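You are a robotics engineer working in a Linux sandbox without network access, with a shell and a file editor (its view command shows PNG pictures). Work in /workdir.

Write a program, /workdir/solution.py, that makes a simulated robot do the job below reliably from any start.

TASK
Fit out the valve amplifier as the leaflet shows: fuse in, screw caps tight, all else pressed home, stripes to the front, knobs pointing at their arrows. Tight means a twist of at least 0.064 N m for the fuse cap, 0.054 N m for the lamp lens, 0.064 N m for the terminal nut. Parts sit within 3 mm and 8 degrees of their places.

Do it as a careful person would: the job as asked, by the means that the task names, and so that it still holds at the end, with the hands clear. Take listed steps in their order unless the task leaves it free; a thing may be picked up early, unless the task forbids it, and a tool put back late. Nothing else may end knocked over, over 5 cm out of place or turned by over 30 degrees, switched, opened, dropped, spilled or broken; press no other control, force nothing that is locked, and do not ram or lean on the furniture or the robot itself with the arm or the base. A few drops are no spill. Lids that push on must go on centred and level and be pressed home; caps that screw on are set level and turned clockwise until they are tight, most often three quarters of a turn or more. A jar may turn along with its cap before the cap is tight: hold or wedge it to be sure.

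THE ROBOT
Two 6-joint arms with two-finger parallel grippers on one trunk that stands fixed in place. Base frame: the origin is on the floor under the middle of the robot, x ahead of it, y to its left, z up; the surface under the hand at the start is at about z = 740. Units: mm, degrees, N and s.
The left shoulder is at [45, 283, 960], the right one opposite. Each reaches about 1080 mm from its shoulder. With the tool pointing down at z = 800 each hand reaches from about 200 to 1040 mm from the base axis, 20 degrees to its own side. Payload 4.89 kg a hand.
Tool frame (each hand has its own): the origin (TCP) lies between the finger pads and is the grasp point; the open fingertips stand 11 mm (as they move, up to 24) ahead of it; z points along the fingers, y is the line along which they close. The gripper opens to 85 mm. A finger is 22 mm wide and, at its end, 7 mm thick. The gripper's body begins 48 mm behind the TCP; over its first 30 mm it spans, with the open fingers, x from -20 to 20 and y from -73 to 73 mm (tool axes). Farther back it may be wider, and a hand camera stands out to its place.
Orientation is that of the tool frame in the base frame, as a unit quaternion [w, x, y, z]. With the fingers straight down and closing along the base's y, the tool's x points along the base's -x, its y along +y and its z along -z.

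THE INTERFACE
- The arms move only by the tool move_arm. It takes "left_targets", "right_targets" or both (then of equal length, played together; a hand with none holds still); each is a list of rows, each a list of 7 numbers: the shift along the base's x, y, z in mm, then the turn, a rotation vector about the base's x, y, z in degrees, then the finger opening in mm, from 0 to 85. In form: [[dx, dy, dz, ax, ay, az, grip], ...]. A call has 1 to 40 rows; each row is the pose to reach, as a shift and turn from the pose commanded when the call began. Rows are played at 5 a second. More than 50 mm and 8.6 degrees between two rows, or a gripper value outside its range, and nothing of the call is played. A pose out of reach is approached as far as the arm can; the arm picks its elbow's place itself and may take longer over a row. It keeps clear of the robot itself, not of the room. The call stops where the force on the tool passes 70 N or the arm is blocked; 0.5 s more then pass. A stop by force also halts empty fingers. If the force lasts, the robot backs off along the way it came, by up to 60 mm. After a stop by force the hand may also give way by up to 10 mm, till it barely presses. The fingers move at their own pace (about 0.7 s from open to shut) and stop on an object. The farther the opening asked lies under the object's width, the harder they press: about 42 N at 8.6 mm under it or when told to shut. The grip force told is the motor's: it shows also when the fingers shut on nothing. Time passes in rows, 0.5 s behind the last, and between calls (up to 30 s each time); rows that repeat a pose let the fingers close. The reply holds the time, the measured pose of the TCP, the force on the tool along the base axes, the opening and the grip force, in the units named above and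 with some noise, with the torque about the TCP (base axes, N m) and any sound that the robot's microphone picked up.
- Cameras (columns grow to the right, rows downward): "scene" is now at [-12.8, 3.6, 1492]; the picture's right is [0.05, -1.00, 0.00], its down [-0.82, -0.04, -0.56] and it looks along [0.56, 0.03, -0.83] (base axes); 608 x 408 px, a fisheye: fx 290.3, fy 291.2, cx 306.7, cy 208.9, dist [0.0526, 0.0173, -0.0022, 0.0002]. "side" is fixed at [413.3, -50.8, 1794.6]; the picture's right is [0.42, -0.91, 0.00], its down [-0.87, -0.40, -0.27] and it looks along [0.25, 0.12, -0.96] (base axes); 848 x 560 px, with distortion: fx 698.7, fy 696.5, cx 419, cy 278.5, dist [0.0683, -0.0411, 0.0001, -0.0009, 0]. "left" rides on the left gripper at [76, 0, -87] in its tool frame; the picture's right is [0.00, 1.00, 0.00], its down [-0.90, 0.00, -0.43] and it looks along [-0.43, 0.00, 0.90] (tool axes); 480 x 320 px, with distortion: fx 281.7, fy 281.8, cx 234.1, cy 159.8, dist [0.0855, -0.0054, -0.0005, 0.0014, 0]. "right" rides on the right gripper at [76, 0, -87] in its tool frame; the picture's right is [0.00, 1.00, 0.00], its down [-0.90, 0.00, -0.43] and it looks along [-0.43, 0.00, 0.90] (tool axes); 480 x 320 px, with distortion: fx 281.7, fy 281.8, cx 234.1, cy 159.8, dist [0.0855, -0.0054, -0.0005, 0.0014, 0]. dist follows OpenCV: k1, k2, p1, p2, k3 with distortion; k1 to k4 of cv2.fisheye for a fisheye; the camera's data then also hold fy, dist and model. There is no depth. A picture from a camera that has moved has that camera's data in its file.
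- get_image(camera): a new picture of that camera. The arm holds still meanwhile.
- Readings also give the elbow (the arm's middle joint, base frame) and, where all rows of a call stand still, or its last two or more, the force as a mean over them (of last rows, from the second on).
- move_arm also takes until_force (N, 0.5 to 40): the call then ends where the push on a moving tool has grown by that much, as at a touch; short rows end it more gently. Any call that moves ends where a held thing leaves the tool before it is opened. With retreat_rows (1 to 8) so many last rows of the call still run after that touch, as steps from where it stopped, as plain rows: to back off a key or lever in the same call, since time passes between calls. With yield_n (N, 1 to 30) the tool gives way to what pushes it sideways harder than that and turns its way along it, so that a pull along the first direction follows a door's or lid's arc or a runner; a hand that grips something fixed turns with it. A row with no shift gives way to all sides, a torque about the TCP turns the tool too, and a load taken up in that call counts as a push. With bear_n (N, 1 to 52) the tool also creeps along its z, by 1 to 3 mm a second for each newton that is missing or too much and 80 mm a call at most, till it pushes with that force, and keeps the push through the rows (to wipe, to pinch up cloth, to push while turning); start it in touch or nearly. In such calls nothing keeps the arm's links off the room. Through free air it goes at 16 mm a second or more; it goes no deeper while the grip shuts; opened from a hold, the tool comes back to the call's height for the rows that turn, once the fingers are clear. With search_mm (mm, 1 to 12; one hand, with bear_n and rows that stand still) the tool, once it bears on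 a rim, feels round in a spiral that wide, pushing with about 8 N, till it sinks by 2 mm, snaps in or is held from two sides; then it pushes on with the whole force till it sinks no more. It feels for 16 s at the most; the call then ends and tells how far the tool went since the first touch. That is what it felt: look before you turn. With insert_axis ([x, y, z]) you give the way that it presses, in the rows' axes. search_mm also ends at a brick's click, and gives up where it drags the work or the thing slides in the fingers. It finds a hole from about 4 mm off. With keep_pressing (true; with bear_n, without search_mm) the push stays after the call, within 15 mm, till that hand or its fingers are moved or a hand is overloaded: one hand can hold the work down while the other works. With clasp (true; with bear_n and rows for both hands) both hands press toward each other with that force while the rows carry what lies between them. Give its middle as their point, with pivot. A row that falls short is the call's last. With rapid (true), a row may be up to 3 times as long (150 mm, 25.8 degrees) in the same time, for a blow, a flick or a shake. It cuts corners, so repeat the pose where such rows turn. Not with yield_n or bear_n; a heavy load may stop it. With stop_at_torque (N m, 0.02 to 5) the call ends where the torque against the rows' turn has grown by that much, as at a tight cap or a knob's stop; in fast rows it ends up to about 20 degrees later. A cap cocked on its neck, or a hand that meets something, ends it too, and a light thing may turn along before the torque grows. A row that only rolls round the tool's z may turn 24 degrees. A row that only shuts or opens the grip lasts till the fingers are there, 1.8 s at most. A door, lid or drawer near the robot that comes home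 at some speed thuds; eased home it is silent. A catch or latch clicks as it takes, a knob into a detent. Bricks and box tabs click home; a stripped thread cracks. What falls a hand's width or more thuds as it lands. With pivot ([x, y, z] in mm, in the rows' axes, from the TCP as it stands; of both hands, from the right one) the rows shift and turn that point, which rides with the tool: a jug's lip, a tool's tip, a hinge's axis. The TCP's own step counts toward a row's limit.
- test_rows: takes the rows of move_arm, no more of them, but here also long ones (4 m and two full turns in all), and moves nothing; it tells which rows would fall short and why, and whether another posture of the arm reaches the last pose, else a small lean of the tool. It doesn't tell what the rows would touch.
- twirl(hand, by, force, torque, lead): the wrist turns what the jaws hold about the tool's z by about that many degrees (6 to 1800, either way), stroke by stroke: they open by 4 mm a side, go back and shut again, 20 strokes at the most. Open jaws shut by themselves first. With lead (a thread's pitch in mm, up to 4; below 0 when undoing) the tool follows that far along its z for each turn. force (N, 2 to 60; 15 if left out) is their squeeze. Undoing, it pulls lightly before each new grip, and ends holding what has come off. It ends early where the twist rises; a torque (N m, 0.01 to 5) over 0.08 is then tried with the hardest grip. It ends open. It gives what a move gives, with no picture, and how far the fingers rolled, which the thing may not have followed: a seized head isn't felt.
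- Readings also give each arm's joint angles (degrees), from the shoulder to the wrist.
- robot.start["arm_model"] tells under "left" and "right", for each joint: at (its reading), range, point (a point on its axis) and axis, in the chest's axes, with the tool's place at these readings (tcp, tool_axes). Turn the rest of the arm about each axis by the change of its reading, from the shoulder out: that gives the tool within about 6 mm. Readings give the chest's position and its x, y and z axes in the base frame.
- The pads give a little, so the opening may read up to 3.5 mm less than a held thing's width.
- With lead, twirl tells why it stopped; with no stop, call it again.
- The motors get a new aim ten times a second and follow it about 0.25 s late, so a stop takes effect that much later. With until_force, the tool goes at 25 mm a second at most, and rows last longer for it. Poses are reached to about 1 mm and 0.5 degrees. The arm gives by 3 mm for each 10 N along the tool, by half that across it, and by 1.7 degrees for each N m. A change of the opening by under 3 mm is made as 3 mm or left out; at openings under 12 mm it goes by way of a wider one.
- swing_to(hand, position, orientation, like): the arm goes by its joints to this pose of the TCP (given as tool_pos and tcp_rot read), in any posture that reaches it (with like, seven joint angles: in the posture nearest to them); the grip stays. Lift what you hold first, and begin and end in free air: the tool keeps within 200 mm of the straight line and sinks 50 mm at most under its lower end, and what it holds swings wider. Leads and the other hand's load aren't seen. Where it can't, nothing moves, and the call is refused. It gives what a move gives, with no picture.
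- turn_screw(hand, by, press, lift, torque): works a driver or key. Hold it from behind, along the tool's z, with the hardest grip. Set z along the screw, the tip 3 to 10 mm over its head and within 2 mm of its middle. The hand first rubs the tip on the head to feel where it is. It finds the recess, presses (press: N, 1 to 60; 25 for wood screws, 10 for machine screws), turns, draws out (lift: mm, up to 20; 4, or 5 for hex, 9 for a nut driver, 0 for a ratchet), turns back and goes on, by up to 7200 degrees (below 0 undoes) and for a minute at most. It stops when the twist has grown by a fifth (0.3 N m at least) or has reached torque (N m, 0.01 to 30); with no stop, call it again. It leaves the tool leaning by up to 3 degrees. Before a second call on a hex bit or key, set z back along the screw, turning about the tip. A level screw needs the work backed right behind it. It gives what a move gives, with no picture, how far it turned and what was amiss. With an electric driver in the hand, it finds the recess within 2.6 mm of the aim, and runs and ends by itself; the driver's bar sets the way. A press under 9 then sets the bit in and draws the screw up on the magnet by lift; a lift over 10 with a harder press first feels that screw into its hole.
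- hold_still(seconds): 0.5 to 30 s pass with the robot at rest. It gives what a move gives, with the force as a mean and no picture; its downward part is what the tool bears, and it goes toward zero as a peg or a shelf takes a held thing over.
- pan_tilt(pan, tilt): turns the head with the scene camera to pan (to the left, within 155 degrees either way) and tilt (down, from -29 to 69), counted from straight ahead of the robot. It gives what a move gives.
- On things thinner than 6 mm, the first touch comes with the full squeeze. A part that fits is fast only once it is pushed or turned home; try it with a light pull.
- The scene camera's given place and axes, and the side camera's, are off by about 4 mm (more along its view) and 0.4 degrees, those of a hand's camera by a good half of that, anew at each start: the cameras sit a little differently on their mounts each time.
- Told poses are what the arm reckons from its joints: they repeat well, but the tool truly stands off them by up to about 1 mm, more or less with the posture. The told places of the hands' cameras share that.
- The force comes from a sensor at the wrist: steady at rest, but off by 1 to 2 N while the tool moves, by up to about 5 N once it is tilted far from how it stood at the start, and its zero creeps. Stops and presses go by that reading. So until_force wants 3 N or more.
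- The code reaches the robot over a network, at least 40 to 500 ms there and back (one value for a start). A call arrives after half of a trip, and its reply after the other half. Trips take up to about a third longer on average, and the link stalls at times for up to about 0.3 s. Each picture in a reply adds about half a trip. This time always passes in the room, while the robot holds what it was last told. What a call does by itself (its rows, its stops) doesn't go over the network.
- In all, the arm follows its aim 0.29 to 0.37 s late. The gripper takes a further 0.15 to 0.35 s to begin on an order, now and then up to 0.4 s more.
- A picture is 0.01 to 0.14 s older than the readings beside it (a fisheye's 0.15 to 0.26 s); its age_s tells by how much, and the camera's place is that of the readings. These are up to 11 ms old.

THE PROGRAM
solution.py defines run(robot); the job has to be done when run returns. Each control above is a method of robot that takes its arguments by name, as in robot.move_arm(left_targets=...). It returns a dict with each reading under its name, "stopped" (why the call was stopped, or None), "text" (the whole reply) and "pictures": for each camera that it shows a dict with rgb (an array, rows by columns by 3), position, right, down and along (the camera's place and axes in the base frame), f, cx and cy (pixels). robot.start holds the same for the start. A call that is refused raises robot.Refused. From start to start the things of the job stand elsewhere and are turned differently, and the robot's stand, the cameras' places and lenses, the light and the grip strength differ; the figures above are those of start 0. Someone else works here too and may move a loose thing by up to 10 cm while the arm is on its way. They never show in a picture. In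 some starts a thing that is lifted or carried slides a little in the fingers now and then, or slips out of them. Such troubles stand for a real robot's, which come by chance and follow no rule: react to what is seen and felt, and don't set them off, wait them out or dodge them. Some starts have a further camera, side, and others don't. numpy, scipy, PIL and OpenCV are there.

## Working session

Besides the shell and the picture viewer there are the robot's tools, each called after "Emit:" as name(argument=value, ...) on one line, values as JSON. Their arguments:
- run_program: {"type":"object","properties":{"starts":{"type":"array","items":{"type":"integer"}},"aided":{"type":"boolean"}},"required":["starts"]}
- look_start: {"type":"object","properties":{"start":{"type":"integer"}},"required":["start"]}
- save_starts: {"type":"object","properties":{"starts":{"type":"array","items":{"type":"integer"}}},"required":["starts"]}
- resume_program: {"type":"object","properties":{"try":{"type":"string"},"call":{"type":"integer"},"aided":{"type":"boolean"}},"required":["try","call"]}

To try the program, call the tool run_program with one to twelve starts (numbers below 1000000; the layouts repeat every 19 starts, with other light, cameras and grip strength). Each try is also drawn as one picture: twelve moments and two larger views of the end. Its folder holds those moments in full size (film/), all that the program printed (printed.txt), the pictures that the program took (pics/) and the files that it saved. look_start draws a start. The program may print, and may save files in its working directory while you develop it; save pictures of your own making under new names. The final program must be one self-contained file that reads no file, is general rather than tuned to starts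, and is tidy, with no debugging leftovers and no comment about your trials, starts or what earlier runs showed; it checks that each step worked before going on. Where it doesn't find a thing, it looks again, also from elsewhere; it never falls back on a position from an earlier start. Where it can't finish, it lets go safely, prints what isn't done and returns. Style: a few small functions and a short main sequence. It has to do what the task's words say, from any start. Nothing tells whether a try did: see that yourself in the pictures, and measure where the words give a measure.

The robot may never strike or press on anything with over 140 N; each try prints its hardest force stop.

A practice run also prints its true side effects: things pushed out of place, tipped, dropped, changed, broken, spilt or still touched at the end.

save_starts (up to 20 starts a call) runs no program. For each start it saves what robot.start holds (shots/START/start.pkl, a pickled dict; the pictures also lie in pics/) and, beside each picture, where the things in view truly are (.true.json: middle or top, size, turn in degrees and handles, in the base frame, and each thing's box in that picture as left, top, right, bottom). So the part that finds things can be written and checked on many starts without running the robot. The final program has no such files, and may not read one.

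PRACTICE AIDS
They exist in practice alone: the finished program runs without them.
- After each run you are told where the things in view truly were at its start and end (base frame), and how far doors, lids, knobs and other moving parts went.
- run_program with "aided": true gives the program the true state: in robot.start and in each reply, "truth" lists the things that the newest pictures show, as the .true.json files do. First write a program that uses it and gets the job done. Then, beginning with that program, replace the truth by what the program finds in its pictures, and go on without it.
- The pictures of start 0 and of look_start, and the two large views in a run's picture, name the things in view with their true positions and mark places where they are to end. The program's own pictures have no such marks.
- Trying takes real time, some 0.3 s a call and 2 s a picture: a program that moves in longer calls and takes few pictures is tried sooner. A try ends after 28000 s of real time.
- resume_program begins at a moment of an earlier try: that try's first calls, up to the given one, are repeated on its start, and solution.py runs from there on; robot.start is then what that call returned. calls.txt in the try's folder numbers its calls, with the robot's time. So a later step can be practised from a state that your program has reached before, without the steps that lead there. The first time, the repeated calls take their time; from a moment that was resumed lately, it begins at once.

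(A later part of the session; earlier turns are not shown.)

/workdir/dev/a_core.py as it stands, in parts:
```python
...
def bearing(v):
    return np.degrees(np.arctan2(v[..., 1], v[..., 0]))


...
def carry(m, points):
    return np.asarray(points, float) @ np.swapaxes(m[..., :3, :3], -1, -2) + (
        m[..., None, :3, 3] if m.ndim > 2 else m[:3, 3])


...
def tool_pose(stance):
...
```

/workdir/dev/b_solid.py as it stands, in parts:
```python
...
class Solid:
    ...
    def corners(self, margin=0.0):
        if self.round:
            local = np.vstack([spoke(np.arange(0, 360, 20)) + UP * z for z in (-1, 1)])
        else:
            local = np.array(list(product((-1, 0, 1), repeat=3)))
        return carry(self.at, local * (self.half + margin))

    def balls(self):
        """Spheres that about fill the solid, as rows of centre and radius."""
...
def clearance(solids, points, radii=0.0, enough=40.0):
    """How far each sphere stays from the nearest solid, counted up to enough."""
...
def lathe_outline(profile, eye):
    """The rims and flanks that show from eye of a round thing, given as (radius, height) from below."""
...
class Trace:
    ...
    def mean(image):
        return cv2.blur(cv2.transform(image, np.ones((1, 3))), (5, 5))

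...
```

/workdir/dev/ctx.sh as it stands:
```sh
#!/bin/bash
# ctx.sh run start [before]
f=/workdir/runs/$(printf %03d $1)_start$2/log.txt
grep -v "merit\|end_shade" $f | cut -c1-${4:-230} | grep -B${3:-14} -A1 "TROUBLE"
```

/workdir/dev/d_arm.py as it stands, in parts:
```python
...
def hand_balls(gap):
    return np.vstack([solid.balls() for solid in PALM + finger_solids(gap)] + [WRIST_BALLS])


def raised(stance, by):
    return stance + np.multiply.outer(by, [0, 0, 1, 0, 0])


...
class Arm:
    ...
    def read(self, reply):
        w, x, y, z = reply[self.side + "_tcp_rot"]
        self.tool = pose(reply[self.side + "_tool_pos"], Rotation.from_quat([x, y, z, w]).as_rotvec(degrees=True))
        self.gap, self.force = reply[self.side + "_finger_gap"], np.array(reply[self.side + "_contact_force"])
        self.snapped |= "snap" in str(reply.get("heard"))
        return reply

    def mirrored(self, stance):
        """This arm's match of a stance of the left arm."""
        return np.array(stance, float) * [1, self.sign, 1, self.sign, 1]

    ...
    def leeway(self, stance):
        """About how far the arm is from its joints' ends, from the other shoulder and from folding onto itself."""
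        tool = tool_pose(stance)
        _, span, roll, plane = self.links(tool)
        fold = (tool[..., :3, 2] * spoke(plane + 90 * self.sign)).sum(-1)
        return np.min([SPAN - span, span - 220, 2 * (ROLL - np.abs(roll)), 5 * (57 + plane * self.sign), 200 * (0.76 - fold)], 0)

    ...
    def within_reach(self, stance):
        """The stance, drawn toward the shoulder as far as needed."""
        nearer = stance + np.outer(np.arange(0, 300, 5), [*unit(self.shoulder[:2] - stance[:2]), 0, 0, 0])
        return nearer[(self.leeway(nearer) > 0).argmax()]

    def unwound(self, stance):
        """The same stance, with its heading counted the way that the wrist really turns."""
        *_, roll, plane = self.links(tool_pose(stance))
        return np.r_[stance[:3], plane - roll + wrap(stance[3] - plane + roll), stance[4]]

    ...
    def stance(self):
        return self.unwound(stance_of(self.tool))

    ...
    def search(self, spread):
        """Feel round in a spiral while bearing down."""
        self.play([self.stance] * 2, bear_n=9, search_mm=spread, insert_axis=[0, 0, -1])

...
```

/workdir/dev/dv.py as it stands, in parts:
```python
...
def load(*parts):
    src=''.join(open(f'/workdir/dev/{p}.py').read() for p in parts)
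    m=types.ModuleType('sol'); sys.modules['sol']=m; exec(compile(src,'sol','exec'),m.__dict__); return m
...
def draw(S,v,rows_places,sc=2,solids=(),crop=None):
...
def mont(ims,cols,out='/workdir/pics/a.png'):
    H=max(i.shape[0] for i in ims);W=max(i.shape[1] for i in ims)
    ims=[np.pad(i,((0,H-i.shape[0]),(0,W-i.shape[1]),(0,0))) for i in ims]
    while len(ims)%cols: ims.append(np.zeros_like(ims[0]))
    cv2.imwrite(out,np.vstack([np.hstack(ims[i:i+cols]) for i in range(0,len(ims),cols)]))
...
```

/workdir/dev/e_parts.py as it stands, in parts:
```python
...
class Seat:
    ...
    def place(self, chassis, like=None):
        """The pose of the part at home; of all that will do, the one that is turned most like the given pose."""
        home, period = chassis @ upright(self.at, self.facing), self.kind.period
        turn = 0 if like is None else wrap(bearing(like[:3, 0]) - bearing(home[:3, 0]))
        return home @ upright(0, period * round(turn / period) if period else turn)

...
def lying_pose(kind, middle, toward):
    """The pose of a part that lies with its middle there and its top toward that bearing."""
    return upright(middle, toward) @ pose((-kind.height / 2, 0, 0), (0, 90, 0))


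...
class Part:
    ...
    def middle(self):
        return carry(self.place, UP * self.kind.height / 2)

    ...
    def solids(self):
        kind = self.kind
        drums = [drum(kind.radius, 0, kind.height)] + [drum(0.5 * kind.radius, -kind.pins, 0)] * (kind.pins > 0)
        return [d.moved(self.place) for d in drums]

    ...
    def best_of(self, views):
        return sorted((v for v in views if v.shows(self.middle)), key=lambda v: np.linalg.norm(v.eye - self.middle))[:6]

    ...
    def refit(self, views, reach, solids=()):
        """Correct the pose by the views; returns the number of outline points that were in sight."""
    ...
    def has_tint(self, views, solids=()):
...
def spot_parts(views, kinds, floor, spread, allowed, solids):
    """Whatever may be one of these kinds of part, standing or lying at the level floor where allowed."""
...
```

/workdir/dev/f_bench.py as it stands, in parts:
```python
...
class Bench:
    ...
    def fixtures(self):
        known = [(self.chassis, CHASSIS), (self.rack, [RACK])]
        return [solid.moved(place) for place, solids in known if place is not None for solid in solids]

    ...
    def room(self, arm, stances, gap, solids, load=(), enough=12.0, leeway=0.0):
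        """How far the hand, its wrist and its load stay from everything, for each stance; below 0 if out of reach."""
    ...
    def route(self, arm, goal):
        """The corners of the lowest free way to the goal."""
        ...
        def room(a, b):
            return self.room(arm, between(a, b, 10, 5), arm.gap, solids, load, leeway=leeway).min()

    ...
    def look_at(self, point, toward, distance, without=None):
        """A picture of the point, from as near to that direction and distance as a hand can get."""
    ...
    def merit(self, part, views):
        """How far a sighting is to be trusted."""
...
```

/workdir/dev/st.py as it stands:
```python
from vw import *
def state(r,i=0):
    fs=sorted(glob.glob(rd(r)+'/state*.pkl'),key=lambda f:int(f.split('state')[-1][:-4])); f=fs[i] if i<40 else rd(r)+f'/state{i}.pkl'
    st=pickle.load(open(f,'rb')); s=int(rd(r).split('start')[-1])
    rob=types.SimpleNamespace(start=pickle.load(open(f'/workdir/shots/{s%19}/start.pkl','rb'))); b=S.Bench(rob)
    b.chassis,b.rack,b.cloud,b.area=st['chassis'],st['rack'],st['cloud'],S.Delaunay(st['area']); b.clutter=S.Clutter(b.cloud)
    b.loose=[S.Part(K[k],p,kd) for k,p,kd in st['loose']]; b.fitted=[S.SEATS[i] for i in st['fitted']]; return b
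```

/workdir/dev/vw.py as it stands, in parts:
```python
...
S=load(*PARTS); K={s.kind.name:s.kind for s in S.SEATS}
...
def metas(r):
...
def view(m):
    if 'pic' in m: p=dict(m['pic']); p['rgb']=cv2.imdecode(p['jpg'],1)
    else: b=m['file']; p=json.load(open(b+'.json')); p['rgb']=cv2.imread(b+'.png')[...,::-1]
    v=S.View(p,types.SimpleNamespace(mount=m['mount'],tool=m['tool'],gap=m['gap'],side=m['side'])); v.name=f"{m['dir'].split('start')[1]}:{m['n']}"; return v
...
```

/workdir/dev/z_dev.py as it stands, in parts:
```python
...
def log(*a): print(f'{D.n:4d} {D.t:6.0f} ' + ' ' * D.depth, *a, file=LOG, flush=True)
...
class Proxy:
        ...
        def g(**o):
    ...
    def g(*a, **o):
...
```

```bash
cd /workdir/dev; cat > t42.py <<'E'
from st import *
B=state('28:60',9)
p=[p for p in B.loose if p.kind is S.CAPACITOR][0]
print(p.middle,S.bearing(p.place[:3,2]))
def lf(arm,stance):
    print(arm.side,stance.round(),arm.within_reach(stance).round(),arm.leeway(stance))
    arm.tool=S.tool_pose(arm.mirrored(S.PARKED))
    try: print(B.route(arm,arm.within_reach(stance)))
    except S.Trouble as e:
        print(e); goal=arm.unwound(stance); sol=B.solids()
        for h in range(0,250,15):
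            s=arm.within_reach(S.raised(goal,h)); print(h,s.round(),B.room(arm,s[None],85,sol,leeway=-4))
B.look_from=lf; B.active=B.arms[0]
for side in (-1,1): B.look_at(p.middle,S.UP+side*p.place[:3,2],160,p)
c=B.cloud; print(np.percentile(c[:,0],[99,99.5,99.9]))
E
python t42.py; ./ctx.sh 28 94 16 220 | grep -v "twirl" | head -75
```

```text
[831.28 359.05 753.4 ] 48.35423269851524
left [766. 293. 880.  45.  30.] [766. 293. 880.  45.  30.] 73.118631193029
[array([ 280.,  640., 1080.,   20.,    0.]), array([765.68, 293.44, 940.  ,  45.  ,  30.  ]), array([765.68, 293.44, 880.16,  45.  ,  30.  ])]
left [ 839.  372.  817. -120.   30.] [ 839.  372.  817. -120.   30.] 55.65771868008636
no free way for the left arm
0 [ 839.  372.  817. -120.   30.] [12.]
15 [ 839.  372.  832. -120.   30.] [12.]
30 [ 839.  372.  847. -120.   30.] [12.]
45 [ 839.  372.  862. -120.   30.] [12.]
60 [ 839.  372.  877. -120.   30.] [-0.6]
75 [ 839.  372.  892. -120.   30.] [-9.52]
90 [ 839.  372.  907. -120.   30.] [-15.73]
105 [ 839.  372.  922. -120.   30.] [-18.]
120 [ 839.  372.  937. -120.   30.] [-18.]
135 [ 839.  372.  952. -120.   30.] [-18.]
150 [ 839.  372.  967. -120.   30.] [-18.]
165 [ 839.  372.  982. -120.   30.] [-18.]
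180 [ 839.  372.  997. -120.   30.] [-18.]
195 [ 839.  372. 1012. -120.   30.] [-18.]
210 [ 839.  372. 1027. -120.   30.] [-18.]
225 [ 839.  372. 1042. -120.   30.] [-18.]
240 [ 834.  373. 1057. -120.   30.] [-11.]
[937.96 942.16 947.65]
 612   1598    sink -> -0.3 F25 [774.   53.9 864.  -60.1   0.2] [-0.9, -0.4, 2.9]
 613   1599   is_home -> True driver valve [773.2  53.9 810.1] S98 q0.00 | err [  0.2  -0.1 -24.9] dyaw -0 tilt 1
 613   1599  fill =========== 12 screening can real 1241 cpu 51
 613   1599   find_bottom 
 622   1616    refit -> screening can [ 654.2 -174.   755. ] L68 q0.36 | err [ 0.2 -1.   0. ] yaw 68 tilt 90 n163
 622   1616    pattern -> 0.046
 622   1616    pattern -> 0.313
 622   1616   find_bottom -> screening can [ 654.2 -174.   755. ] L-112 q0.48 | err [ 0.2 -1.   0. ] yaw 68 tilt 90
 622   1616   take_hold right [ 651.6 -180.4  769.9   67.7   25. ] w30 o44 c12.1 to [ 660. -155.  740.]
 630   1639    refit -> screening can [ 654.5 -171.5  755. ] L-112 q0.46 | err [0.5 1.5 0. ] yaw 68 tilt 90 n72
 634   1646   set_down [ 661.9 -169.3  776.2  -82.3  -65. ]
 639   1656    sink -> 8.8 F4 [ 661.4 -169.1  779.   -82.5  -65. ] [-0.8, -1.3, 0.1]
 641   1660   take_hold right [ 659.5 -154.8  793.4   97.7    0. ] w30 o44 c6.1 to [715.7  46.  790.3]
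 648   1673    refit -> screening can [ 663.9 -150.   769. ] S98 q0.22 | err [ 6.9 -5.  14. ] dyaw -179 tilt 90 n64
 648   1673   take_hold right [ 663.9 -150.   793.4  112.7    0. ] w30 o44 c6.1 to [715.7  46.  790.3]
 650   1676    refit -> screening can [ 663.4 -150.3  769. ] S98 q0.26 | err [ 6.4 -5.3 14. ] dyaw -179 tilt 90 n62
 654   1683  TROUBLE the fingers did not close on the screening can ['run', 'fill_all', 'fill', 'advance', 'take_hold']
 654   1683  last reply: t: 1683.3 left_tool_pos: [279.9, 639.8, 1079.9] left_tcp_rot: [-0.001, -0.174, 0.985, 0.001] left_contact_force: [0.5, -0.1, -1.1] left_moment: [0.06, 0.04, 0.02] left_finger_gap: 85.1 left_grip_
 654   1683  let_go 
 655   1685  survey 
 711   1763  survey -> chassis [743.8  53.2] 7.9 rack [749.8 249.9] -0.0 cloud 44296 can 785,-130L 0.47*0.53; can 661,-144L 0.43*0.43
 711   1763  fill =========== 12 screening can real 1346 cpu 67
 711   1763   find_bottom 
 718   1784    refit -> screening can [ 660.9 -144.3  755. ] L97 q0.47 | err [-0.1 -0.3  0. ] yaw 7 tilt 90 n160
 718   1784    pattern -> 0.263
 718   1784    pattern -> 0.060
 718   1784   find_bottom -> screening can [ 660.9 -144.3  755. ] L97 q0.43 | err [-0.1 -0.3  0. ] yaw 7 tilt 90
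 718   1784   take_hold right [ 659.8 -134.9  768.5   96.7  -35. ] w30 o44 c16.2 to [ 660. -155.  740.]
 722   1795    refit -> screening can [ 661.3 -144.2  755. ] L97 q0.58 | err [ 0.3 -0.2  0. ] yaw 7 tilt 90 n70
 724   1798  TROUBLE the fingers met something on their way to the screening can ['run', 'fill_all', 'fill', 'advance', 'take_hold']
 724   1798  last reply: t: 1798.3 left_tool_pos: [280.3, 639.5, 1079.5] left_tcp_rot: [0.0, -0.172, 0.985, -0.001] left_contact_force: [0.5, -0.9, -0.5] left_moment: [0.16, 0.05, 0.02] left_finger_gap: 85.1 left_grip_fo
 724   1798  let_go 
 725   1800  survey 
 782   1878  survey -> chassis [743.7  53.1] 7.9 rack [749.8 249.9] -0.0 cloud 44296 can 785,-130L 0.47*0.51; can 661,-144L 0.44*0.44
 782   1878  fill =========== 12 screening can real 1415 cpu 78
 782   1878   find_bottom 
 789   1899    refit -> screening can [ 660.7 -144.3  755. ] L97 q0.46 | err [-0.3 -0.3  0. ] yaw 7 tilt 90 n160
 789   1899    pattern -> 0.248
 789   1899    pattern -> 0.059
 789   1899   find_bottom -> screening can [ 660.7 -144.3  755. ] L97 q0.44 | err [-0.3 -0.3  0. ] yaw 7 tilt 90
 789   1899   take_hold left [ 659.6 -134.9  768.5   96.6  -35. ] w30 o44 c18.5 to [ 660. -155.  740.]
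 796   1918    refit -> screening can [ 661.1 -144.1  755. ] L97 q0.56 | err [ 0.1 -0.1  0. ] yaw 7 tilt 90 n72
 798   1921  TROUBLE the fingers met something on their way to the screening can ['run', 'fill_all', 'fill', 'advance', 'take_hold']
 798   1921  last reply: t: 1920.8 left_tool_pos: [658.6, -119.5, 790.3] left_tcp_rot: [0.198, 0.713, -0.634, 0.226] left_contact_force: [1.5, -1.3, -1.1] left_moment: [0.07, 0.17, -0.05] left_finger_gap: 44.0 left_grip_
```

```bash
cd /workdir/dev; python vw.py 28:94 630 648 722 796 over=1 size=260 sc=2 cols=4; grep -v "merit\|twirl" ../runs/028_start94/log.txt | sed -n '/^ 798/,$p' | cut -c1-260 | head -32
```

```text
 798   1921  TROUBLE the fingers met something on their way to the screening can ['run', 'fill_all', 'fill', 'advance', 'take_hold']
 798   1921  last reply: t: 1920.8 left_tool_pos: [658.6, -119.5, 790.3] left_tcp_rot: [0.198, 0.713, -0.634, 0.226] left_contact_force: [1.5, -1.3, -1.1] left_moment: [0.07, 0.17, -0.05] left_finger_gap: 44.0 left_grip_force: 0.0 left_joint angles: [23.7, 49.
 798   1921  let_go 
 800   1923  survey 
 858   1999  survey -> chassis [743.5  53.2] 8.0 rack [749.6 250. ] -0.1 cloud 44296 can 785,-130L 0.46*0.53; can 661,-144L 0.43*0.47
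 858   1999  fill =========== 12 screening can real 1485 cpu 88
 858   1999   find_bottom 
 865   2020    refit -> screening can [ 660.9 -143.7  755. ] L97 q0.49 | err [-0.1  0.3  0. ] yaw 7 tilt 90 n160
 865   2020    pattern -> 0.276
 865   2020    pattern -> 0.064
 865   2020   find_bottom -> screening can [ 660.9 -143.7  755. ] L97 q0.47 | err [-0.1  0.3  0. ] yaw 7 tilt 90
 865   2020   take_hold right [ 660.6 -141.3  768.5   96.9  -35. ] w30 o44 c22.9 to [ 660. -155.  740.]
 869   2032    refit -> screening can [ 661.3 -143.8  755. ] L97 q0.55 | err [0.3 0.2 0. ] yaw 7 tilt 90 n72
 874   2040   set_down [ 647.3 -149.6  770.7  -23.1   55. ]
 878   2049    sink -> 6.5 F4 [ 646.9 -149.6  771.2  -23.3   55.1] [0.6, 0.9, -0.9]
 880   2052   take_hold right [ 659.6 -155.1  793.4  -23.1    0. ] w30 o44 c6.1 to [715.2  46.2 790. ]
 886   2062    refit -> screening can [ 659.6 -155.2  769. ] S-23 q0.47 | err [-0.4 -0.2  0. ] dyaw 78 tilt 0 n62
 890   2069   install 
 895   2076    refit_chassis -> [ 0.4  0.2 -0.5] 0.2 q0.85 n122 err [-0.   0.4] HELD screening can [715.7  46.8 885. ] S83 q0.47 | err [-0.3 -0.2  0. ] dyaw 78 tilt 0 gap 29.6
 897   2084    sink -> 1.6 F5 [715.1  46.  845.   82.7   0. ] [0.2, -1.1, 0.3]
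 898   2087    heard snap
 898   2087    sink -> 0.5 F18 [715.4  45.4 843.9  82.7  -0.2] [0.7, -1.9, -2.5]
 900   2090   press 
 903   2096    sink -> -0.2 F25 [715.5  46.5 871.7  90.    0.4] [0.4, -0.3, 1.6]
 904   2098   is_home -> True screening can [715.7  46.3 818.5] S83 q0.47 | err [ -0.3  -0.7 -66.5] dyaw 78 tilt 0
 904   2098  fill =========== 13 screening can real 1550 cpu 94
 904   2098   find_bottom 
 912   2112    refit -> screening can [ 784.5 -130.5  755. ] L74 q0.43 | err [-0.5 -0.5  0. ] yaw -107 tilt 90 n160
 912   2112    pattern -> 0.293
 912   2112    pattern -> 0.040
 912   2112   find_bottom -> screening can [ 784.5 -130.5  755. ] L74 q0.53 | err [-0.5 -0.5  0. ] yaw -107 tilt 90
 912   2112   take_hold right [ 787.2 -121.5  768.5   73.6  -35. ] w30 o44 c12.2 to [ 705. -155.  740.]
```

View /workdir/pics/a.png

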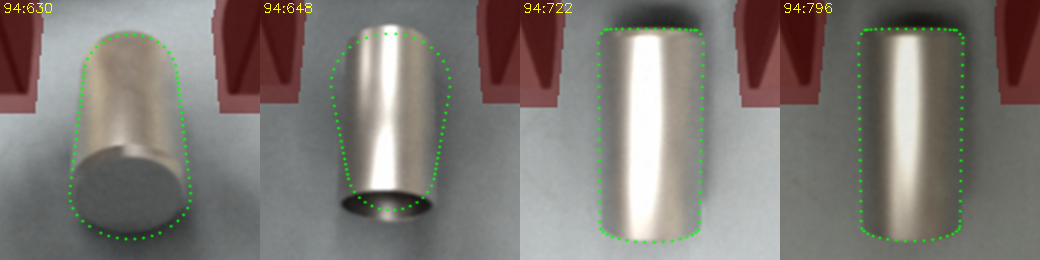

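```bash
cd /workdir/dev; cat > t43.py <<'E'
from st import *
B=state('28:65',6)
c=B.cloud
for p in [p for p in B.loose if p.kind is S.KNOB]:
    d=np.linalg.norm(c[:,:2]-p.middle[:2],axis=1); n=c[d<60]; print(p.middle,len(n)); print(n[::max(1,len(n)//12)].round())
B=state('28:94',13); print(len(B.fitted))
arm=B.arms[0]; t=S.tool_pose([658.6,-119.5,790.3,96.6,-35])
for s in S.PALM: 
    pts=S.carry(t,s.corners()); print(S.clearance(B.solids(),pts).min().round(1), S.clearance(B.solids(),S.carry(t,s.balls()[:,:3]),s.balls()[:,3]).min().round(1))
print(len(S.hand_balls(44)))
E
python t43.py; python vw.py 28:65 408 over=0 size=0 sc=2 cols=1
```

```text
[ 781.24 -172.75  748.  ] 4
[[ 794. -196.  755.]
 [ 804. -205.  753.]
 [ 804. -202.  753.]
 [ 806. -205.  756.]]
[ 733.21 -170.66  748.  ] 22
[[ 715. -194. 1022.]
 [ 715. -190. 1022.]
 [ 714. -198. 1024.]
 [ 716. -196. 1023.]
 [ 716. -194. 1023.]
 [ 716. -192. 1023.]
 [ 716. -190. 1023.]
 [ 715. -198. 1026.]
 [ 717. -196. 1024.]
 [ 717. -194. 1024.]
 [ 717. -192. 1024.]
 [ 717. -190. 1024.]
 [ 716. -198. 1027.]
 [ 718. -196. 1026.]
 [ 718. -194. 1026.]
 [ 718. -192. 1026.]
 [ 717. -198. 1028.]
 [ 719. -196. 1027.]
 [ 719. -194. 1027.]
 [ 719. -192. 1027.]
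 [ 720. -194. 1028.]
 [ 718. -193. 1030.]]
12
34.4 31.7
16.8 21.1
40.0 40.0
-0.4 4.3
110
```

View /workdir/pics/a.png

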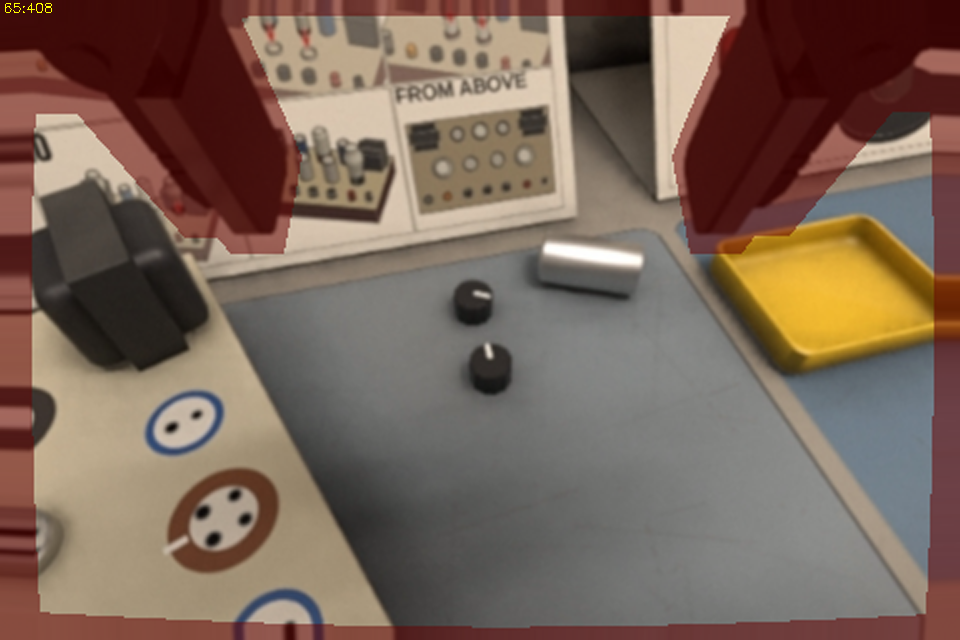

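```bash
cd /workdir/dev; cat > t44.py <<'E'
from st import *
from scipy.ndimage import label
for d in sorted(glob.glob('/workdir/runs/02[5678]_start*')):
    fs=sorted(glob.glob(d+'/state*.pkl'),key=lambda f:int(f.split('state')[-1][:-4]))
    if not fs: continue
    st=pickle.load(open(fs[0],'rb')); c=st['cloud']
    cell=((c-c.min(0))/20).astype(int); g=np.zeros(cell.max(0)+1,bool); g[tuple(cell.T)]=1
    lab,n=label(g,np.ones((3,3,3))); l=lab[tuple(cell.T)]
    far=np.percentile(c[:,0],99.5); out=[]
    for i in range(1,n+1):
        p=c[l==i]
        if p[:,2].min()>740+50 and p[:,0].mean()<far-40 and abs(p[:,1].mean())<600: out.append(f"{p.mean(0).round().astype(int).tolist()} n{len(p)} e{np.linalg.norm(np.ptp(p,axis=0)):.0f}")
    print(d[-11:],f'far {far:.0f}',*out,sep=' | ')
E
python t44.py | cut -c1-330
```

```text
025_start38 | far 1037 | [744, -487, 878] n341 e86
025_start39 | far 934 | [655, -481, 877] n186 e65 | [689, 544, 820] n403 e53 | [707, -506, 1052] n106 e44 | [709, -411, 1051] n83 e44 | [715, -598, 1060] n41 e30
025_start40 | far 993
025_start41 | far 942 | [655, -436, 879] n206 e68 | [688, 593, 821] n399 e53 | [708, -491, 1054] n70 e40 | [707, -392, 1051] n94 e44
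025_start46 | far 991 | [699, -536, 879] n186 e74 | [715, -97, 1026] n51 e27
025_start52 | far 997 | [702, -480, 877] n170 e71 | [731, -419, 1053] n76 e41
025_start53 | far 939 | [655, -582, 877] n152 e67 | [706, -513, 1049] n75 e45
025_start56 | far 1091
027_start42 | far 934 | [655, -438, 877] n154 e68 | [689, 594, 821] n379 e57 | [708, -493, 1052] n100 e39 | [707, -393, 1050] n91 e43
027_start43 | far 989 | [560, 119, 869] n35 e23 | [700, -437, 878] n201 e76 | [728, -490, 1046] n32 e20 | [734, -412, 1054] n2 e11
027_start45 | far 992 | [699, -441, 878] n185 e72 | [729, -490, 1047] n38 e18 | [729, -417, 1049] n42 e28
027_start47 | far 938 | [654, -482, 877] n132 e65 | [710, -497, 1059] n36 e21 | [705, -414, 1049] n67 e39 | [709, -593, 1059] n8 e6
027_start49 | far 990 | [698, -585, 878] n204 e78 | [733, -517, 1054] n74 e39
027_start50 | far 989 | [701, -483, 878] n206 e78 | [729, -415, 1052] n46 e34
027_start51 | far 1040 | [742, -488, 878] n343 e86
027_start55 | far 1041 | [746, -530, 878] n309 e86
027_start57 | far 1040 | [744, -487, 879] n367 e87
027_start59 | far 992 | [559, -118, 868] n6 e6
027_start72 | far 937 | [657, -569, 878] n95 e54 | [707, -594, 1062] n13 e8 | [701, -514, 1050] n49 e19
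027_start75 | far 1094
028_start58 | far 936 | [654, -479, 877] n173 e67 | [689, 545, 819] n368 e59 | [707, -410, 1053] n99 e44 | [711, -493, 1056] n51 e36
028_start60 | far 942 | [656, -433, 876] n147 e64 | [706, -396, 1053] n73 e39 | [710, -492, 1062] n58 e28
028_start63 | far 1095 | [787, -206, 794] n1 e0
028_start65 | far 992 | [700, -538, 879] n207 e76 | [717, -194, 1025] n22 e13 | [719, -97, 1025] n85 e28 | [737, -517, 1053] n13 e20
028_start67 | far 942 | [655, -583, 877] n156 e67 | [686, 442, 820] n365 e53 | [703, -515, 1047] n34 e18 | [709, -600, 1058] n1 e0
028_start69 | far 987 | [701, -479, 876] n176 e78 | [715, -93, 1025] n14 e19 | [730, -415, 1050] n49 e34
028_start71 | far 998 | [701, -487, 877] n230 e78 | [729, -415, 1046] n29 e20 | [737, -319, 1065] n35 e18
028_start73 | far 1040 | [743, -484, 879] n338 e86
028_start76 | far 1039
028_start78 | far 992
028_start91 | far 938 | [654, -577, 877] n158 e67 | [709, -507, 1055] n72 e43
028_start94 | far 1093 | [886, -32, 793] n1 e0
```

```bash
cd /workdir/dev; grep -v "twirl" ../runs/028_start58/log.txt | sed -n '/=== 1 fuse cap/,/=== 2 lamp/p' | cut -c1-250 | head -80
```

```text
 163    287  fill =========== 1 fuse cap real 293 cpu 37
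 163    287   take_hold right [ 672.2 -623.3  774.1  270.     0. ] w18 o32 c15.5 to [578.5 172.8 801.7]
 170    303    refit -> fuse cap [ 674.4 -623.9  752.8] S0 q0.25 | err [ -12.6 -473.9    3.8] dyaw 90 tilt 90 n66
 172    307  TROUBLE the fingers met something on their way to the fuse cap ['run', 'fill_all', 'fill', 'advance', 'take_hold']
 172    307  last reply: t: 307.0 left_tool_pos: [279.5, 639.7, 1079.8] left_tcp_rot: [0.0, -0.175, 0.984, 0.002] left_contact_force: [0.4, -0.4, -0.1] left_moment: [0.06, 0.05, -0.03] left_finger_gap: 0.0 left_grip_force: 28.6 left_joint angles: [-7
 172    307  let_go 
 173    309  survey 
 231    400   merit -> fuse cap [ 433.5 -224.   752.8] False 0.06
 231    400   merit -> fuse cap [ 412.3 -362.6  752.8] False 0.05
 231    400   merit -> fuse cap [ 467.5 -143.8  749.1] True 0.05
 231    400   merit -> lamp lens [455.7  86.4 748.8] False 0.52
 231    400   merit -> black nut [ 436.  -225.8  748. ] False 0.45
 231    400   merit -> black nut [ 672.  -631.3  748. ] False 0.08
 231    400   merit -> black nut [ 537.2 -231.8  748. ] False 0.07
 231    400   merit -> black nut [ 656.3 -597.2  747.6] True 0.06
 231    400   merit -> black nut [ 423.2 -365.8  747.6] True 0.06
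 231    400   merit -> red nut [ 580.7 -277.1  748. ] False 0.55
 231    400   merit -> knob [ 537.4 -235.7  748. ] False 0.42
 231    400   merit -> knob [472.4 -60.6 748. ] False 0.39
 231    400   merit -> knob [ 719.4 -193.4  748. ] False 0.42
 231    400   merit -> knob [ 437.1 -221.7  748. ] False 0.08
 231    400   merit -> knob [ 676.2 -630.9  748. ] False 0.09
 231    400   merit -> knob [ 415.6 -364.9  751. ] True 0.06
 231    400   merit -> capacitor [492.7 187.8 753.4] True 0.35
 231    400   merit -> capacitor [817.7 310.5 753.4] True 0.28
 231    400   merit -> screening can [696.2 554.4 769. ] False 0.05
 231    400   merit -> screening can [ 427.3 -346.5  755. ] True 0.16
 231    400   merit -> screening can [ 480.  -143.8  755. ] True 0.26
 231    400  survey -> chassis [639.2  44.9] -90.1 rack [599.7 299.4] -0.1 cloud 56926 red nut 581,-277 0.86*0.64; lamp lens 456,86 0.79*0.66; black nut 436,-226 0.67*0.67; knob 719,-193 0.63*0.66; knob 537,-236 0.65*0.64; knob 472,-61 0.63*0.62; cap
 231    400  fill =========== 1 fuse cap real 367 cpu 53
 231    400  TROUBLE no fuse cap is to be seen ['run', 'fill_all', 'fill']
 231    400  last reply: taken
 231    400  let_go 
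 232    417  survey 
 286    505   merit -> fuse cap [ 437.3 -224.2  752.8] False 0.05
 286    505   merit -> fuse cap [ 466.9 -143.9  749.1] True 0.05
 286    505   merit -> fuse cap [ 687.2 -149.7  749.1] True 0.06
 286    505   merit -> lamp lens [455.8  86.4 748.8] False 0.50
 286    505   merit -> black nut [ 436.  -225.8  748. ] False 0.46
 286    505   merit -> black nut [ 671.9 -631.4  748. ] False 0.08
 286    505   merit -> black nut [ 423.2 -365.6  747.6] True 0.06
 286    505   merit -> red nut [ 580.7 -277.3  748. ] False 0.55
 286    505   merit -> knob [ 537.5 -235.7  748. ] False 0.42
 286    505   merit -> knob [472.2 -60.8 748. ] False 0.39
 286    505   merit -> knob [ 719.6 -193.7  748. ] False 0.42
 286    505   merit -> knob [ 436.6 -230.2  748. ] False 0.07
 286    505   merit -> knob [ 675.8 -630.8  748. ] False 0.09
 286    505   merit -> knob [754.1 542.2 748. ] False 0.06
 286    505   merit -> knob [ 420.4 -370.4  751. ] True 0.05
 286    505   merit -> capacitor [492.5 187.7 753.4] True 0.31
 286    505   merit -> capacitor [817.8 310.7 753.4] True 0.26
 286    505   merit -> screening can [696.  554.6 769. ] False 0.05
 286    505   merit -> screening can [ 431.4 -350.5  755. ] True 0.24
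 286    505   merit -> screening can [ 479.8 -143.9  755. ] True 0.26
 286    505  survey -> chassis [639.4  44.7] -90.0 rack [599.7 299.4] 0.0 cloud 56685 red nut 581,-277 0.86*0.63; lamp lens 456,86 0.81*0.62; black nut 436,-226 0.67*0.69; knob 720,-194 0.63*0.67; knob 537,-236 0.65*0.64; knob 472,-61 0.63*0.62; capa
 286    505  fill =========== 1 fuse cap real 432 cpu 68
 286    505   find_bottom 
 294    535    refit -> fuse cap [ 687.8 -149.6  749.1] L0 q0.37 | err [0.8 0.4 0.1] yaw -180 tilt 90 n155
 294    535    pattern -> 0.055
 294    535    pattern -> 0.408
 294    535   find_bottom -> fuse cap [ 687.8 -149.6  749.1] L-180 q0.43 | err [0.8 0.4 0.1] yaw -180 tilt 90
 294    535   take_hold right [ 687.9 -160.8  768.6  -89.5  -30. ] w26 o40 c18.1 to [ 627.7 -184.9  749.1]
 297    546    refit -> fuse cap [ 687.5 -149.4  749.1] L-179 q0.59 | err [0.5 0.6 0.1] yaw -180 tilt 90 n66
 301    554   set_down [ 615.1 -196.3  769.   -89.5  -30. ]
 306    562    sink -> 6.0 F4 [ 614.8 -195.9  769.   -89.7  -30.1] [-1.8, 0.1, 0.9]
 308    567   find_bottom 
 315    584    refit -> fuse cap [ 615.  -181.1  749.1] L-180 q0.53 | err [-0.  -0.1  0.1] yaw 86 tilt 88 n149
 315    584    pattern -> 0.428
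 315    584    pattern -> 0.052
 315    584   find_bottom -> fuse cap [ 615.  -181.1  749.1] L-180 q0.43 | err [-0.  -0.1  0.1] yaw 86 tilt 88
 315    584   take_hold right [ 596.7 -181.3  767.3    0.4   45. ] w18 o32 c13.2 to [ 615. -185.  740.]
 318    592    refit -> fuse cap [ 614.4 -180.6  749.1] L-179 q0.55 | err [-0.6  0.4  0.1] yaw 86 tilt 88 n60
 322    601   set_down [ 610.5 -202.1  771.7 -104.6  -45. ]
 326    610    sink -> 7.1 F4 [ 610.9 -201.4  772.8 -104.2  -45.2] [-2.6, 0.5, 0.1]
 328    613   take_hold right [ 615.3 -184.2  774.1  330.4    0. ] w18 o32 c8.3 to [577.5 172.8 802. ]
 332    621    refit -> fuse cap [ 615.1 -184.3  752.8] S75 q0.53 | err [ 0.1 -0.3 -0.2] dyaw 71 tilt 0 n67
 336    628   install 
 342    636    refit_chassis -> [0. 0. 0.] 0.0 q0.91 n22 err [-0.6 -0.3] HELD fuse cap [578.  172.1 852.3] S90 q0.43 | err [ 0.   0.1 -0.7] dyaw 73 tilt 1 gap 18.5
 344    643    sink -> 3.3 F5 [578.1 172.8 839.6 -15.1  -0.3] [0.5, -0.3, 0.7]
 363    760   press 
```

```bash
cd /workdir/dev; grep -m12 "merit -> fuse cap\|survey ->" ../runs/028_start58/log.txt | cut -c1-420 | head -6; cat > t45.py <<'E'
from st import *
M=metas('28:58'); ks=sorted(M); print([(k,M[k]['tag']) for k in ks[:62]][::6])
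B=state('28:58',0)
sv=[k for k in ks if k<110]
views=[view(M[k]) for k in ks[:40]]
views=[v for v in views if abs(v.tool[2,3]-1010)<3 and abs(v.tool[2,2]+1)<.01][:22]
for v in views: v.arm.mount=M[ks[55]]['mount'] if M[ks[55]]['side']==v.arm.side else next(M[k]['mount'] for k in ks[55:] if M[k]['side']==v.arm.side)
print(len(views))
sol=[s for s in B.fixtures()]
found=S.spot_parts(views,[S.FUSE_CAP],S.TABLE,S.BENCH,lambda g:S.clearance([sol[0],sol[-1]],g+S.UP)>5,sol)
for p in found: print(p.middle.round(),p.lies,round(p.score,2),round(p.quality,2),round(B.merit(p,views),3))
p=S.Part(S.FUSE_CAP,S.lying_pose(S.FUSE_CAP,np.array([687,-150,749.1]),0))
near=p.best_of(views); print(p.has_tint(near,sol),p.refit(near,4,sol),p.quality)
mont([draw(S,v,[(lambda e:S.lathe_outline(p.kind.profile,e),p.place)][:0],5,crop=(p.middle,300)) for v in near],3)
c=B.cloud; print(c[np.linalg.norm(c[:,:2]-p.middle[:2],axis=1)<90].round()[::5])
E
python t45.py
```

```text
 140    220   merit -> fuse cap [805.3 623.1 752.8] False 0.09
 140    220   merit -> fuse cap [ 672.2 -623.3  752.8] False 0.17
 140    220   merit -> fuse cap [ 436.9 -223.4  752.8] False 0.13
 140    220   merit -> fuse cap [ 414.  -362.5  752.8] False 0.12
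 140    220   merit -> fuse cap [ 469.9 -157.2  749.1] True 0.14
 140    220   merit -> fuse cap [794.2 634.9 749.1] True 0.09
[(5, ''), (18, ''), (31, ''), (45, ''), (59, ''), (72, ''), (85, ''), (109, ''), (136, ''), (180, ''), (194, '')]
22
[ 671. -629.  753.] False 0.49 0.31 0.149
[805. 623. 753.] False 0.49 0.35 0.084
[ 437. -223.  753.] False 0.46 0.28 0.128
[1039.  200.  753.] False 0.45 0.31 0.0
[ 413. -363.  753.] False 0.44 0.32 0.139
[ 470. -157.  749.] True 0.39 0.34 0.133
[794. 635. 749.] True 0.38 0.42 0.081
[ 425. -362.  749.] True 0.37 0.28 0.106
[ 687. -149.  749.] True 0.37 0.39 0.144
True 497 0.39835860163659187
[[ 676. -150.  755.]
 [ 681. -145.  757.]
 [ 687. -150.  755.]
 [ 689. -148.  756.]
 [ 696. -161.  753.]
 [ 694. -150.  758.]
 [ 699. -156.  754.]
 [ 701. -156.  755.]
 [ 684. -146.  753.]
 [ 696. -151.  753.]
 [ 698. -156.  754.]
 [ 698. -143.  754.]
 [ 687. -158.  754.]
 [ 687. -145.  754.]
 [ 691. -153.  756.]
 [ 694. -151.  757.]
 [ 696. -148.  759.]
 [ 698. -153.  760.]
 [ 701. -148.  761.]
 [ 679. -144.  758.]
 [ 681. -150.  760.]
 [ 685. -144.  756.]
 [ 687. -141.  758.]
 [ 689. -147.  761.]
 [ 694. -146.  757.]
 [ 695. -146.  759.]
 [ 700. -155.  755.]
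 [ 697. -144.  761.]
 [ 684. -147.  755.]
 [ 686. -144.  757.]
 [ 692. -154.  755.]
 [ 692. -140.  755.]
 [ 694. -149.  757.]
 [ 699. -153.  753.]
 [ 701. -161.  755.]
 [ 698. -143.  762.]
 [ 690. -159.  754.]
 [ 690. -141.  754.]
 [ 692. -153.  756.]
 [ 694. -156.  758.]
 [ 699. -150.  754.]
 [ 701. -153.  756.]
 [ 679. -156.  756.]
 [ 694. -154.  754.]
 [ 695. -151.  756.]
 [ 702. -144.  754.]
 [ 688. -150.  754.]
 [ 696. -151.  754.]
 [ 724. -167.  755.]]
```

View /workdir/pics/a.png

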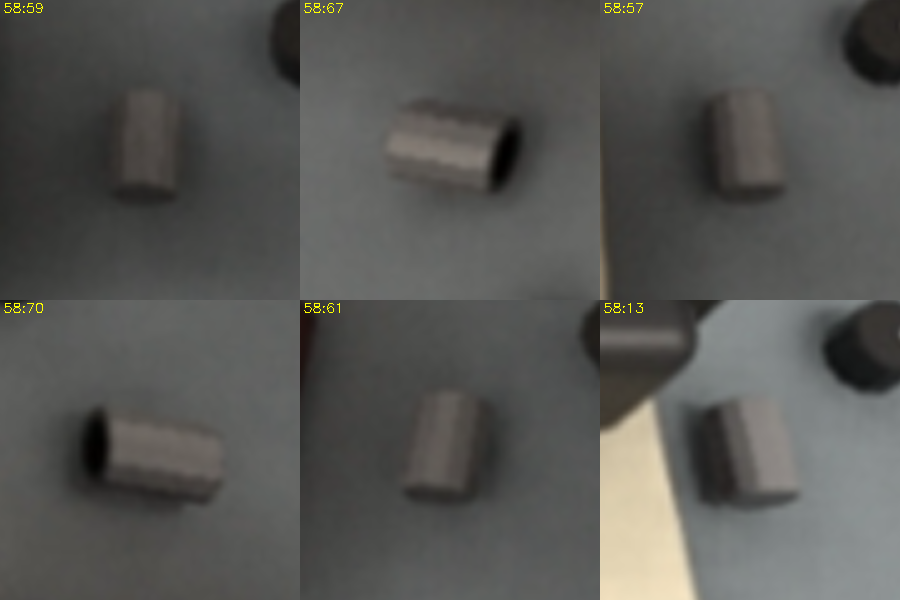

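```bash
cd /workdir/dev; cat > t46.py <<'E'
import re,glob,collections,numpy as np
T=collections.defaultdict(list);F=collections.defaultdict(list)
for f in sorted(glob.glob('/workdir/runs/02[1-9]_start*/log.txt')+glob.glob('/workdir/runs/03*_start*/log.txt')):
    L=open(f).read().split('\n'); insp=False
    for l in L:
        if 'inspect' in l: insp=True
        if 'fill ====' in l: insp=False
        m=re.search(r'refit -> ([a-z ]+) \[(.*?)\] ([LS])\S+ q([\d.]+)( \| err \[(.*?)\])?.* n(\d+)',l)
        if m and not insp:
            e=np.array(m[6].split(),float) if m[6] else np.zeros(3)
            k=m[1]+' '+m[3]
            (T if np.linalg.norm(e)<4.5 else F)[k].append((float(m[4]),f[14:25]+':'+l.split()[0]))
for k in sorted(T): 
    t=sorted(T[k]); print(k,len(t),'true low:',[x[0] for x in t[:7]],'med',t[len(t)//2][0],'| false:',[x for x in sorted(F[k])[::-1][:4]])
E
python t46.py | cut -c1-260
```

```text
black nut S 38 true low: [0.33, 0.36, 0.38, 0.4, 0.41, 0.41, 0.42] med 0.5 | false: []
capacitor L 151 true low: [0.26, 0.27, 0.3, 0.3, 0.3, 0.32, 0.33] med 0.54 | false: [(0.66, '027_start72:677'), (0.64, '025_start46:444'), (0.63, '027_start47:485'), (0.63, '027_start42:470')]
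capacitor S 215 true low: [0.25, 0.29, 0.3, 0.31, 0.33, 0.34, 0.35] med 0.56 | false: [(0.73, '025_start38:446'), (0.66, '025_start38:443'), (0.61, '025_start38:434'), (0.56, '025_start38:530')]
driver valve S 75 true low: [0.31, 0.33, 0.33, 0.33, 0.33, 0.34, 0.35] med 0.46 | false: []
fuse S 41 true low: [0.36, 0.46, 0.51, 0.52, 0.54, 0.55, 0.57] med 0.67 | false: []
fuse cap L 30 true low: [0.25, 0.33, 0.35, 0.35, 0.36, 0.36, 0.36] med 0.46 | false: []
fuse cap S 43 true low: [0.26, 0.36, 0.38, 0.38, 0.38, 0.38, 0.39] med 0.48 | false: [(0.25, '028_start58:170'), (0.14, '027_start57:163'), (0.14, '027_start43:165'), (0.0, '028_start73:173')]
knob S 300 true low: [0.25, 0.29, 0.33, 0.33, 0.34, 0.34, 0.35] med 0.55 | false: [(0.47, '021_start32:380'), (0.43, '021_start32:310'), (0.4, '021_start32:316'), (0.39, '021_start32:322')]
lamp lens S 40 true low: [0.23, 0.29, 0.3, 0.31, 0.37, 0.37, 0.38] med 0.44 | false: [(0.27, '028_start67:227'), (0.21, '028_start67:223'), (0.16, '027_start51:212'), (0.0, '028_start67:232')]
output valve S 47 true low: [0.26, 0.29, 0.33, 0.35, 0.36, 0.37, 0.38] med 0.44 | false: []
rectifier S 28 true low: [0.3, 0.31, 0.32, 0.34, 0.35, 0.35, 0.36] med 0.44 | false: []
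red nut S 36 true low: [0.31, 0.34, 0.37, 0.41, 0.41, 0.42, 0.42] med 0.49 | false: []
screening can L 146 true low: [0.28, 0.28, 0.3, 0.31, 0.32, 0.32, 0.33] med 0.45 | false: [(0.25, '027_start47:656'), (0.14, '023_start23:294')]
screening can S 55 true low: [0.31, 0.31, 0.37, 0.37, 0.38, 0.38, 0.38] med 0.49 | false: [(0.26, '028_start94:650'), (0.22, '028_start94:648')]
```

```bash
cd /workdir/dev; cat > t47.py <<'E'
from vw import *
import re
rows=[];mx=[]
for d in sorted(glob.glob('/workdir/runs/02[3-8]_start*')):
    fs=sorted(glob.glob(d+'/state*.pkl'),key=lambda f:int(f.split('state')[-1][:-4]))
    if not fs: continue
    st=pickle.load(open(fs[0],'rb')); ch,rk=st['chassis'],st['rack']
    P=np.array([p[:3,3] for k,p,_ in st['loose']])
    txt=open(d+'/log.txt').read().split('survey ->')[0]
    ms=[(m[1],np.array(m[2].split(),float),m[3],float(m[4])) for m in re.finditer(r'merit -> ([a-z ]+) \[(.*?)\] (\w+) ([\d.]+)',txt)]
    chosen=[(k,S.Part(K[k],p).middle) for k,p,_ in st['loose']]
    o=[]
    for k,p,l,m in ms:
        dc=np.linalg.norm(p[:2]-ch[:2,3]); near=min(np.linalg.norm(p[:2]-c[:2]) for _,c in chosen)
        own=any(k==kk and np.linalg.norm(p-c)<2 for kk,c in chosen)
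        if own: mx.append((round(dc),round(p[1]-rk[1,3]),m,k,d[-11:]))
        elif near>35 and m>0.075: rows.append((round(dc),round(p[1]-rk[1,3]),m,k,d[-2:]))
print('farthest true',sorted(mx)[-6:]); print('weakest true',sorted(mx,key=lambda r:r[2])[:10])
print('false',len(rows)); print(sorted(rows)[:40])
E
python t47.py | sed 's/np.float64//g'
```

```text
farthest true [(412, -619, 0.19, 'screening can', '027_start45'), (445, -646, 0.16, 'screening can', '028_start58'), (446, -647, 0.17, 'screening can', '025_start39'), (447, -610, 0.58, 'red nut', '028_start73'), (455, -677, 0.21, 'screening can', '027_start55'), (668, -923, 0.17, 'fuse cap', '028_start58')]
weakest true [(268, -429, 0.11, 'screening can', '028_start71'), (353, -599, 0.12, 'screening can', '027_start47'), (321, -528, 0.13, 'screening can', '028_start73'), (364, -614, 0.14, 'screening can', '023_start24'), (300, -513, 0.14, 'fuse cap', '025_start53'), (143, -374, 0.14, 'screening can', '025_start53'), (241, -456, 0.14, 'screening can', '028_start69'), (144, -374, 0.14, 'screening can', '028_start91'), (235, -479, 0.15, 'screening can', '023_start24'), (150, -98, 0.15, 'capacitor', '025_start53')]
false 147
[(195, -264, 0.14, 'fuse cap', '63'), (197, -159, 0.1, 'screening can', '56'), (199, -449, 0.16, 'fuse cap', '58'), (201, -154, 0.09, 'screening can', '94'), (218, -337, 0.08, 'screening can', '63'), (241, -411, 0.08, 'screening can', '32'), (245, -302, 0.08, 'screening can', '94'), (247, -303, 0.09, 'screening can', '75'), (251, -432, 0.12, 'screening can', '63'), (268, -36, 0.14, 'fuse cap', '56'), (269, -332, 0.08, 'screening can', '56'), (270, -332, 0.08, 'screening can', '75'), (314, -568, 0.13, 'fuse cap', '67'), (314, -403, 0.08, 'screening can', '75'), (317, -405, 0.08, 'screening can', '56'),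 (330, -563, 0.12, 'fuse cap', '63'), (351, -401, 0.08, 'black nut', '49'), (359, -599, 0.1, 'screening can', '59'), (361, -599, 0.12, 'screening can', '78'), (372, 170, 0.08, 'fuse cap', '75'), (373, -599, 0.14, 'screening can', '78'), (373, -568, 0.12, 'fuse cap', '63'), (392, -609, 0.1, 'fuse cap', '55'), (403, -598, 0.1, 'screening can', '56'), (410, -606, 0.09, 'screening can', '75'), (411, -606, 0.08, 'screening can', '94'), (426, -646, 0.1, 'fuse cap', '55'), (474, -489, 0.08, 'screening can', '41'), (475, 244, 0.08, 'knob', '69'), (486, 244, 0.08, 'knob', '73'), (486, 249, 0.08, 'screening can', '94'), (487, 250, 0.09, 'screening can', '75'), (491, 243, 0.1, 'knob', '73'), (498, -644, 0.11, 'knob', '56'), (499, -646, 0.09, 'fuse cap', '94'), (500, 243, 0.08, 'knob', '43'), (501, 243, 0.08, 'knob', '46'), (501, 252, 0.1, 'knob', '51'), (503, 248, 0.1, 'screening can', '63'), (510, 250, 0.1, 'knob', '51')]
```

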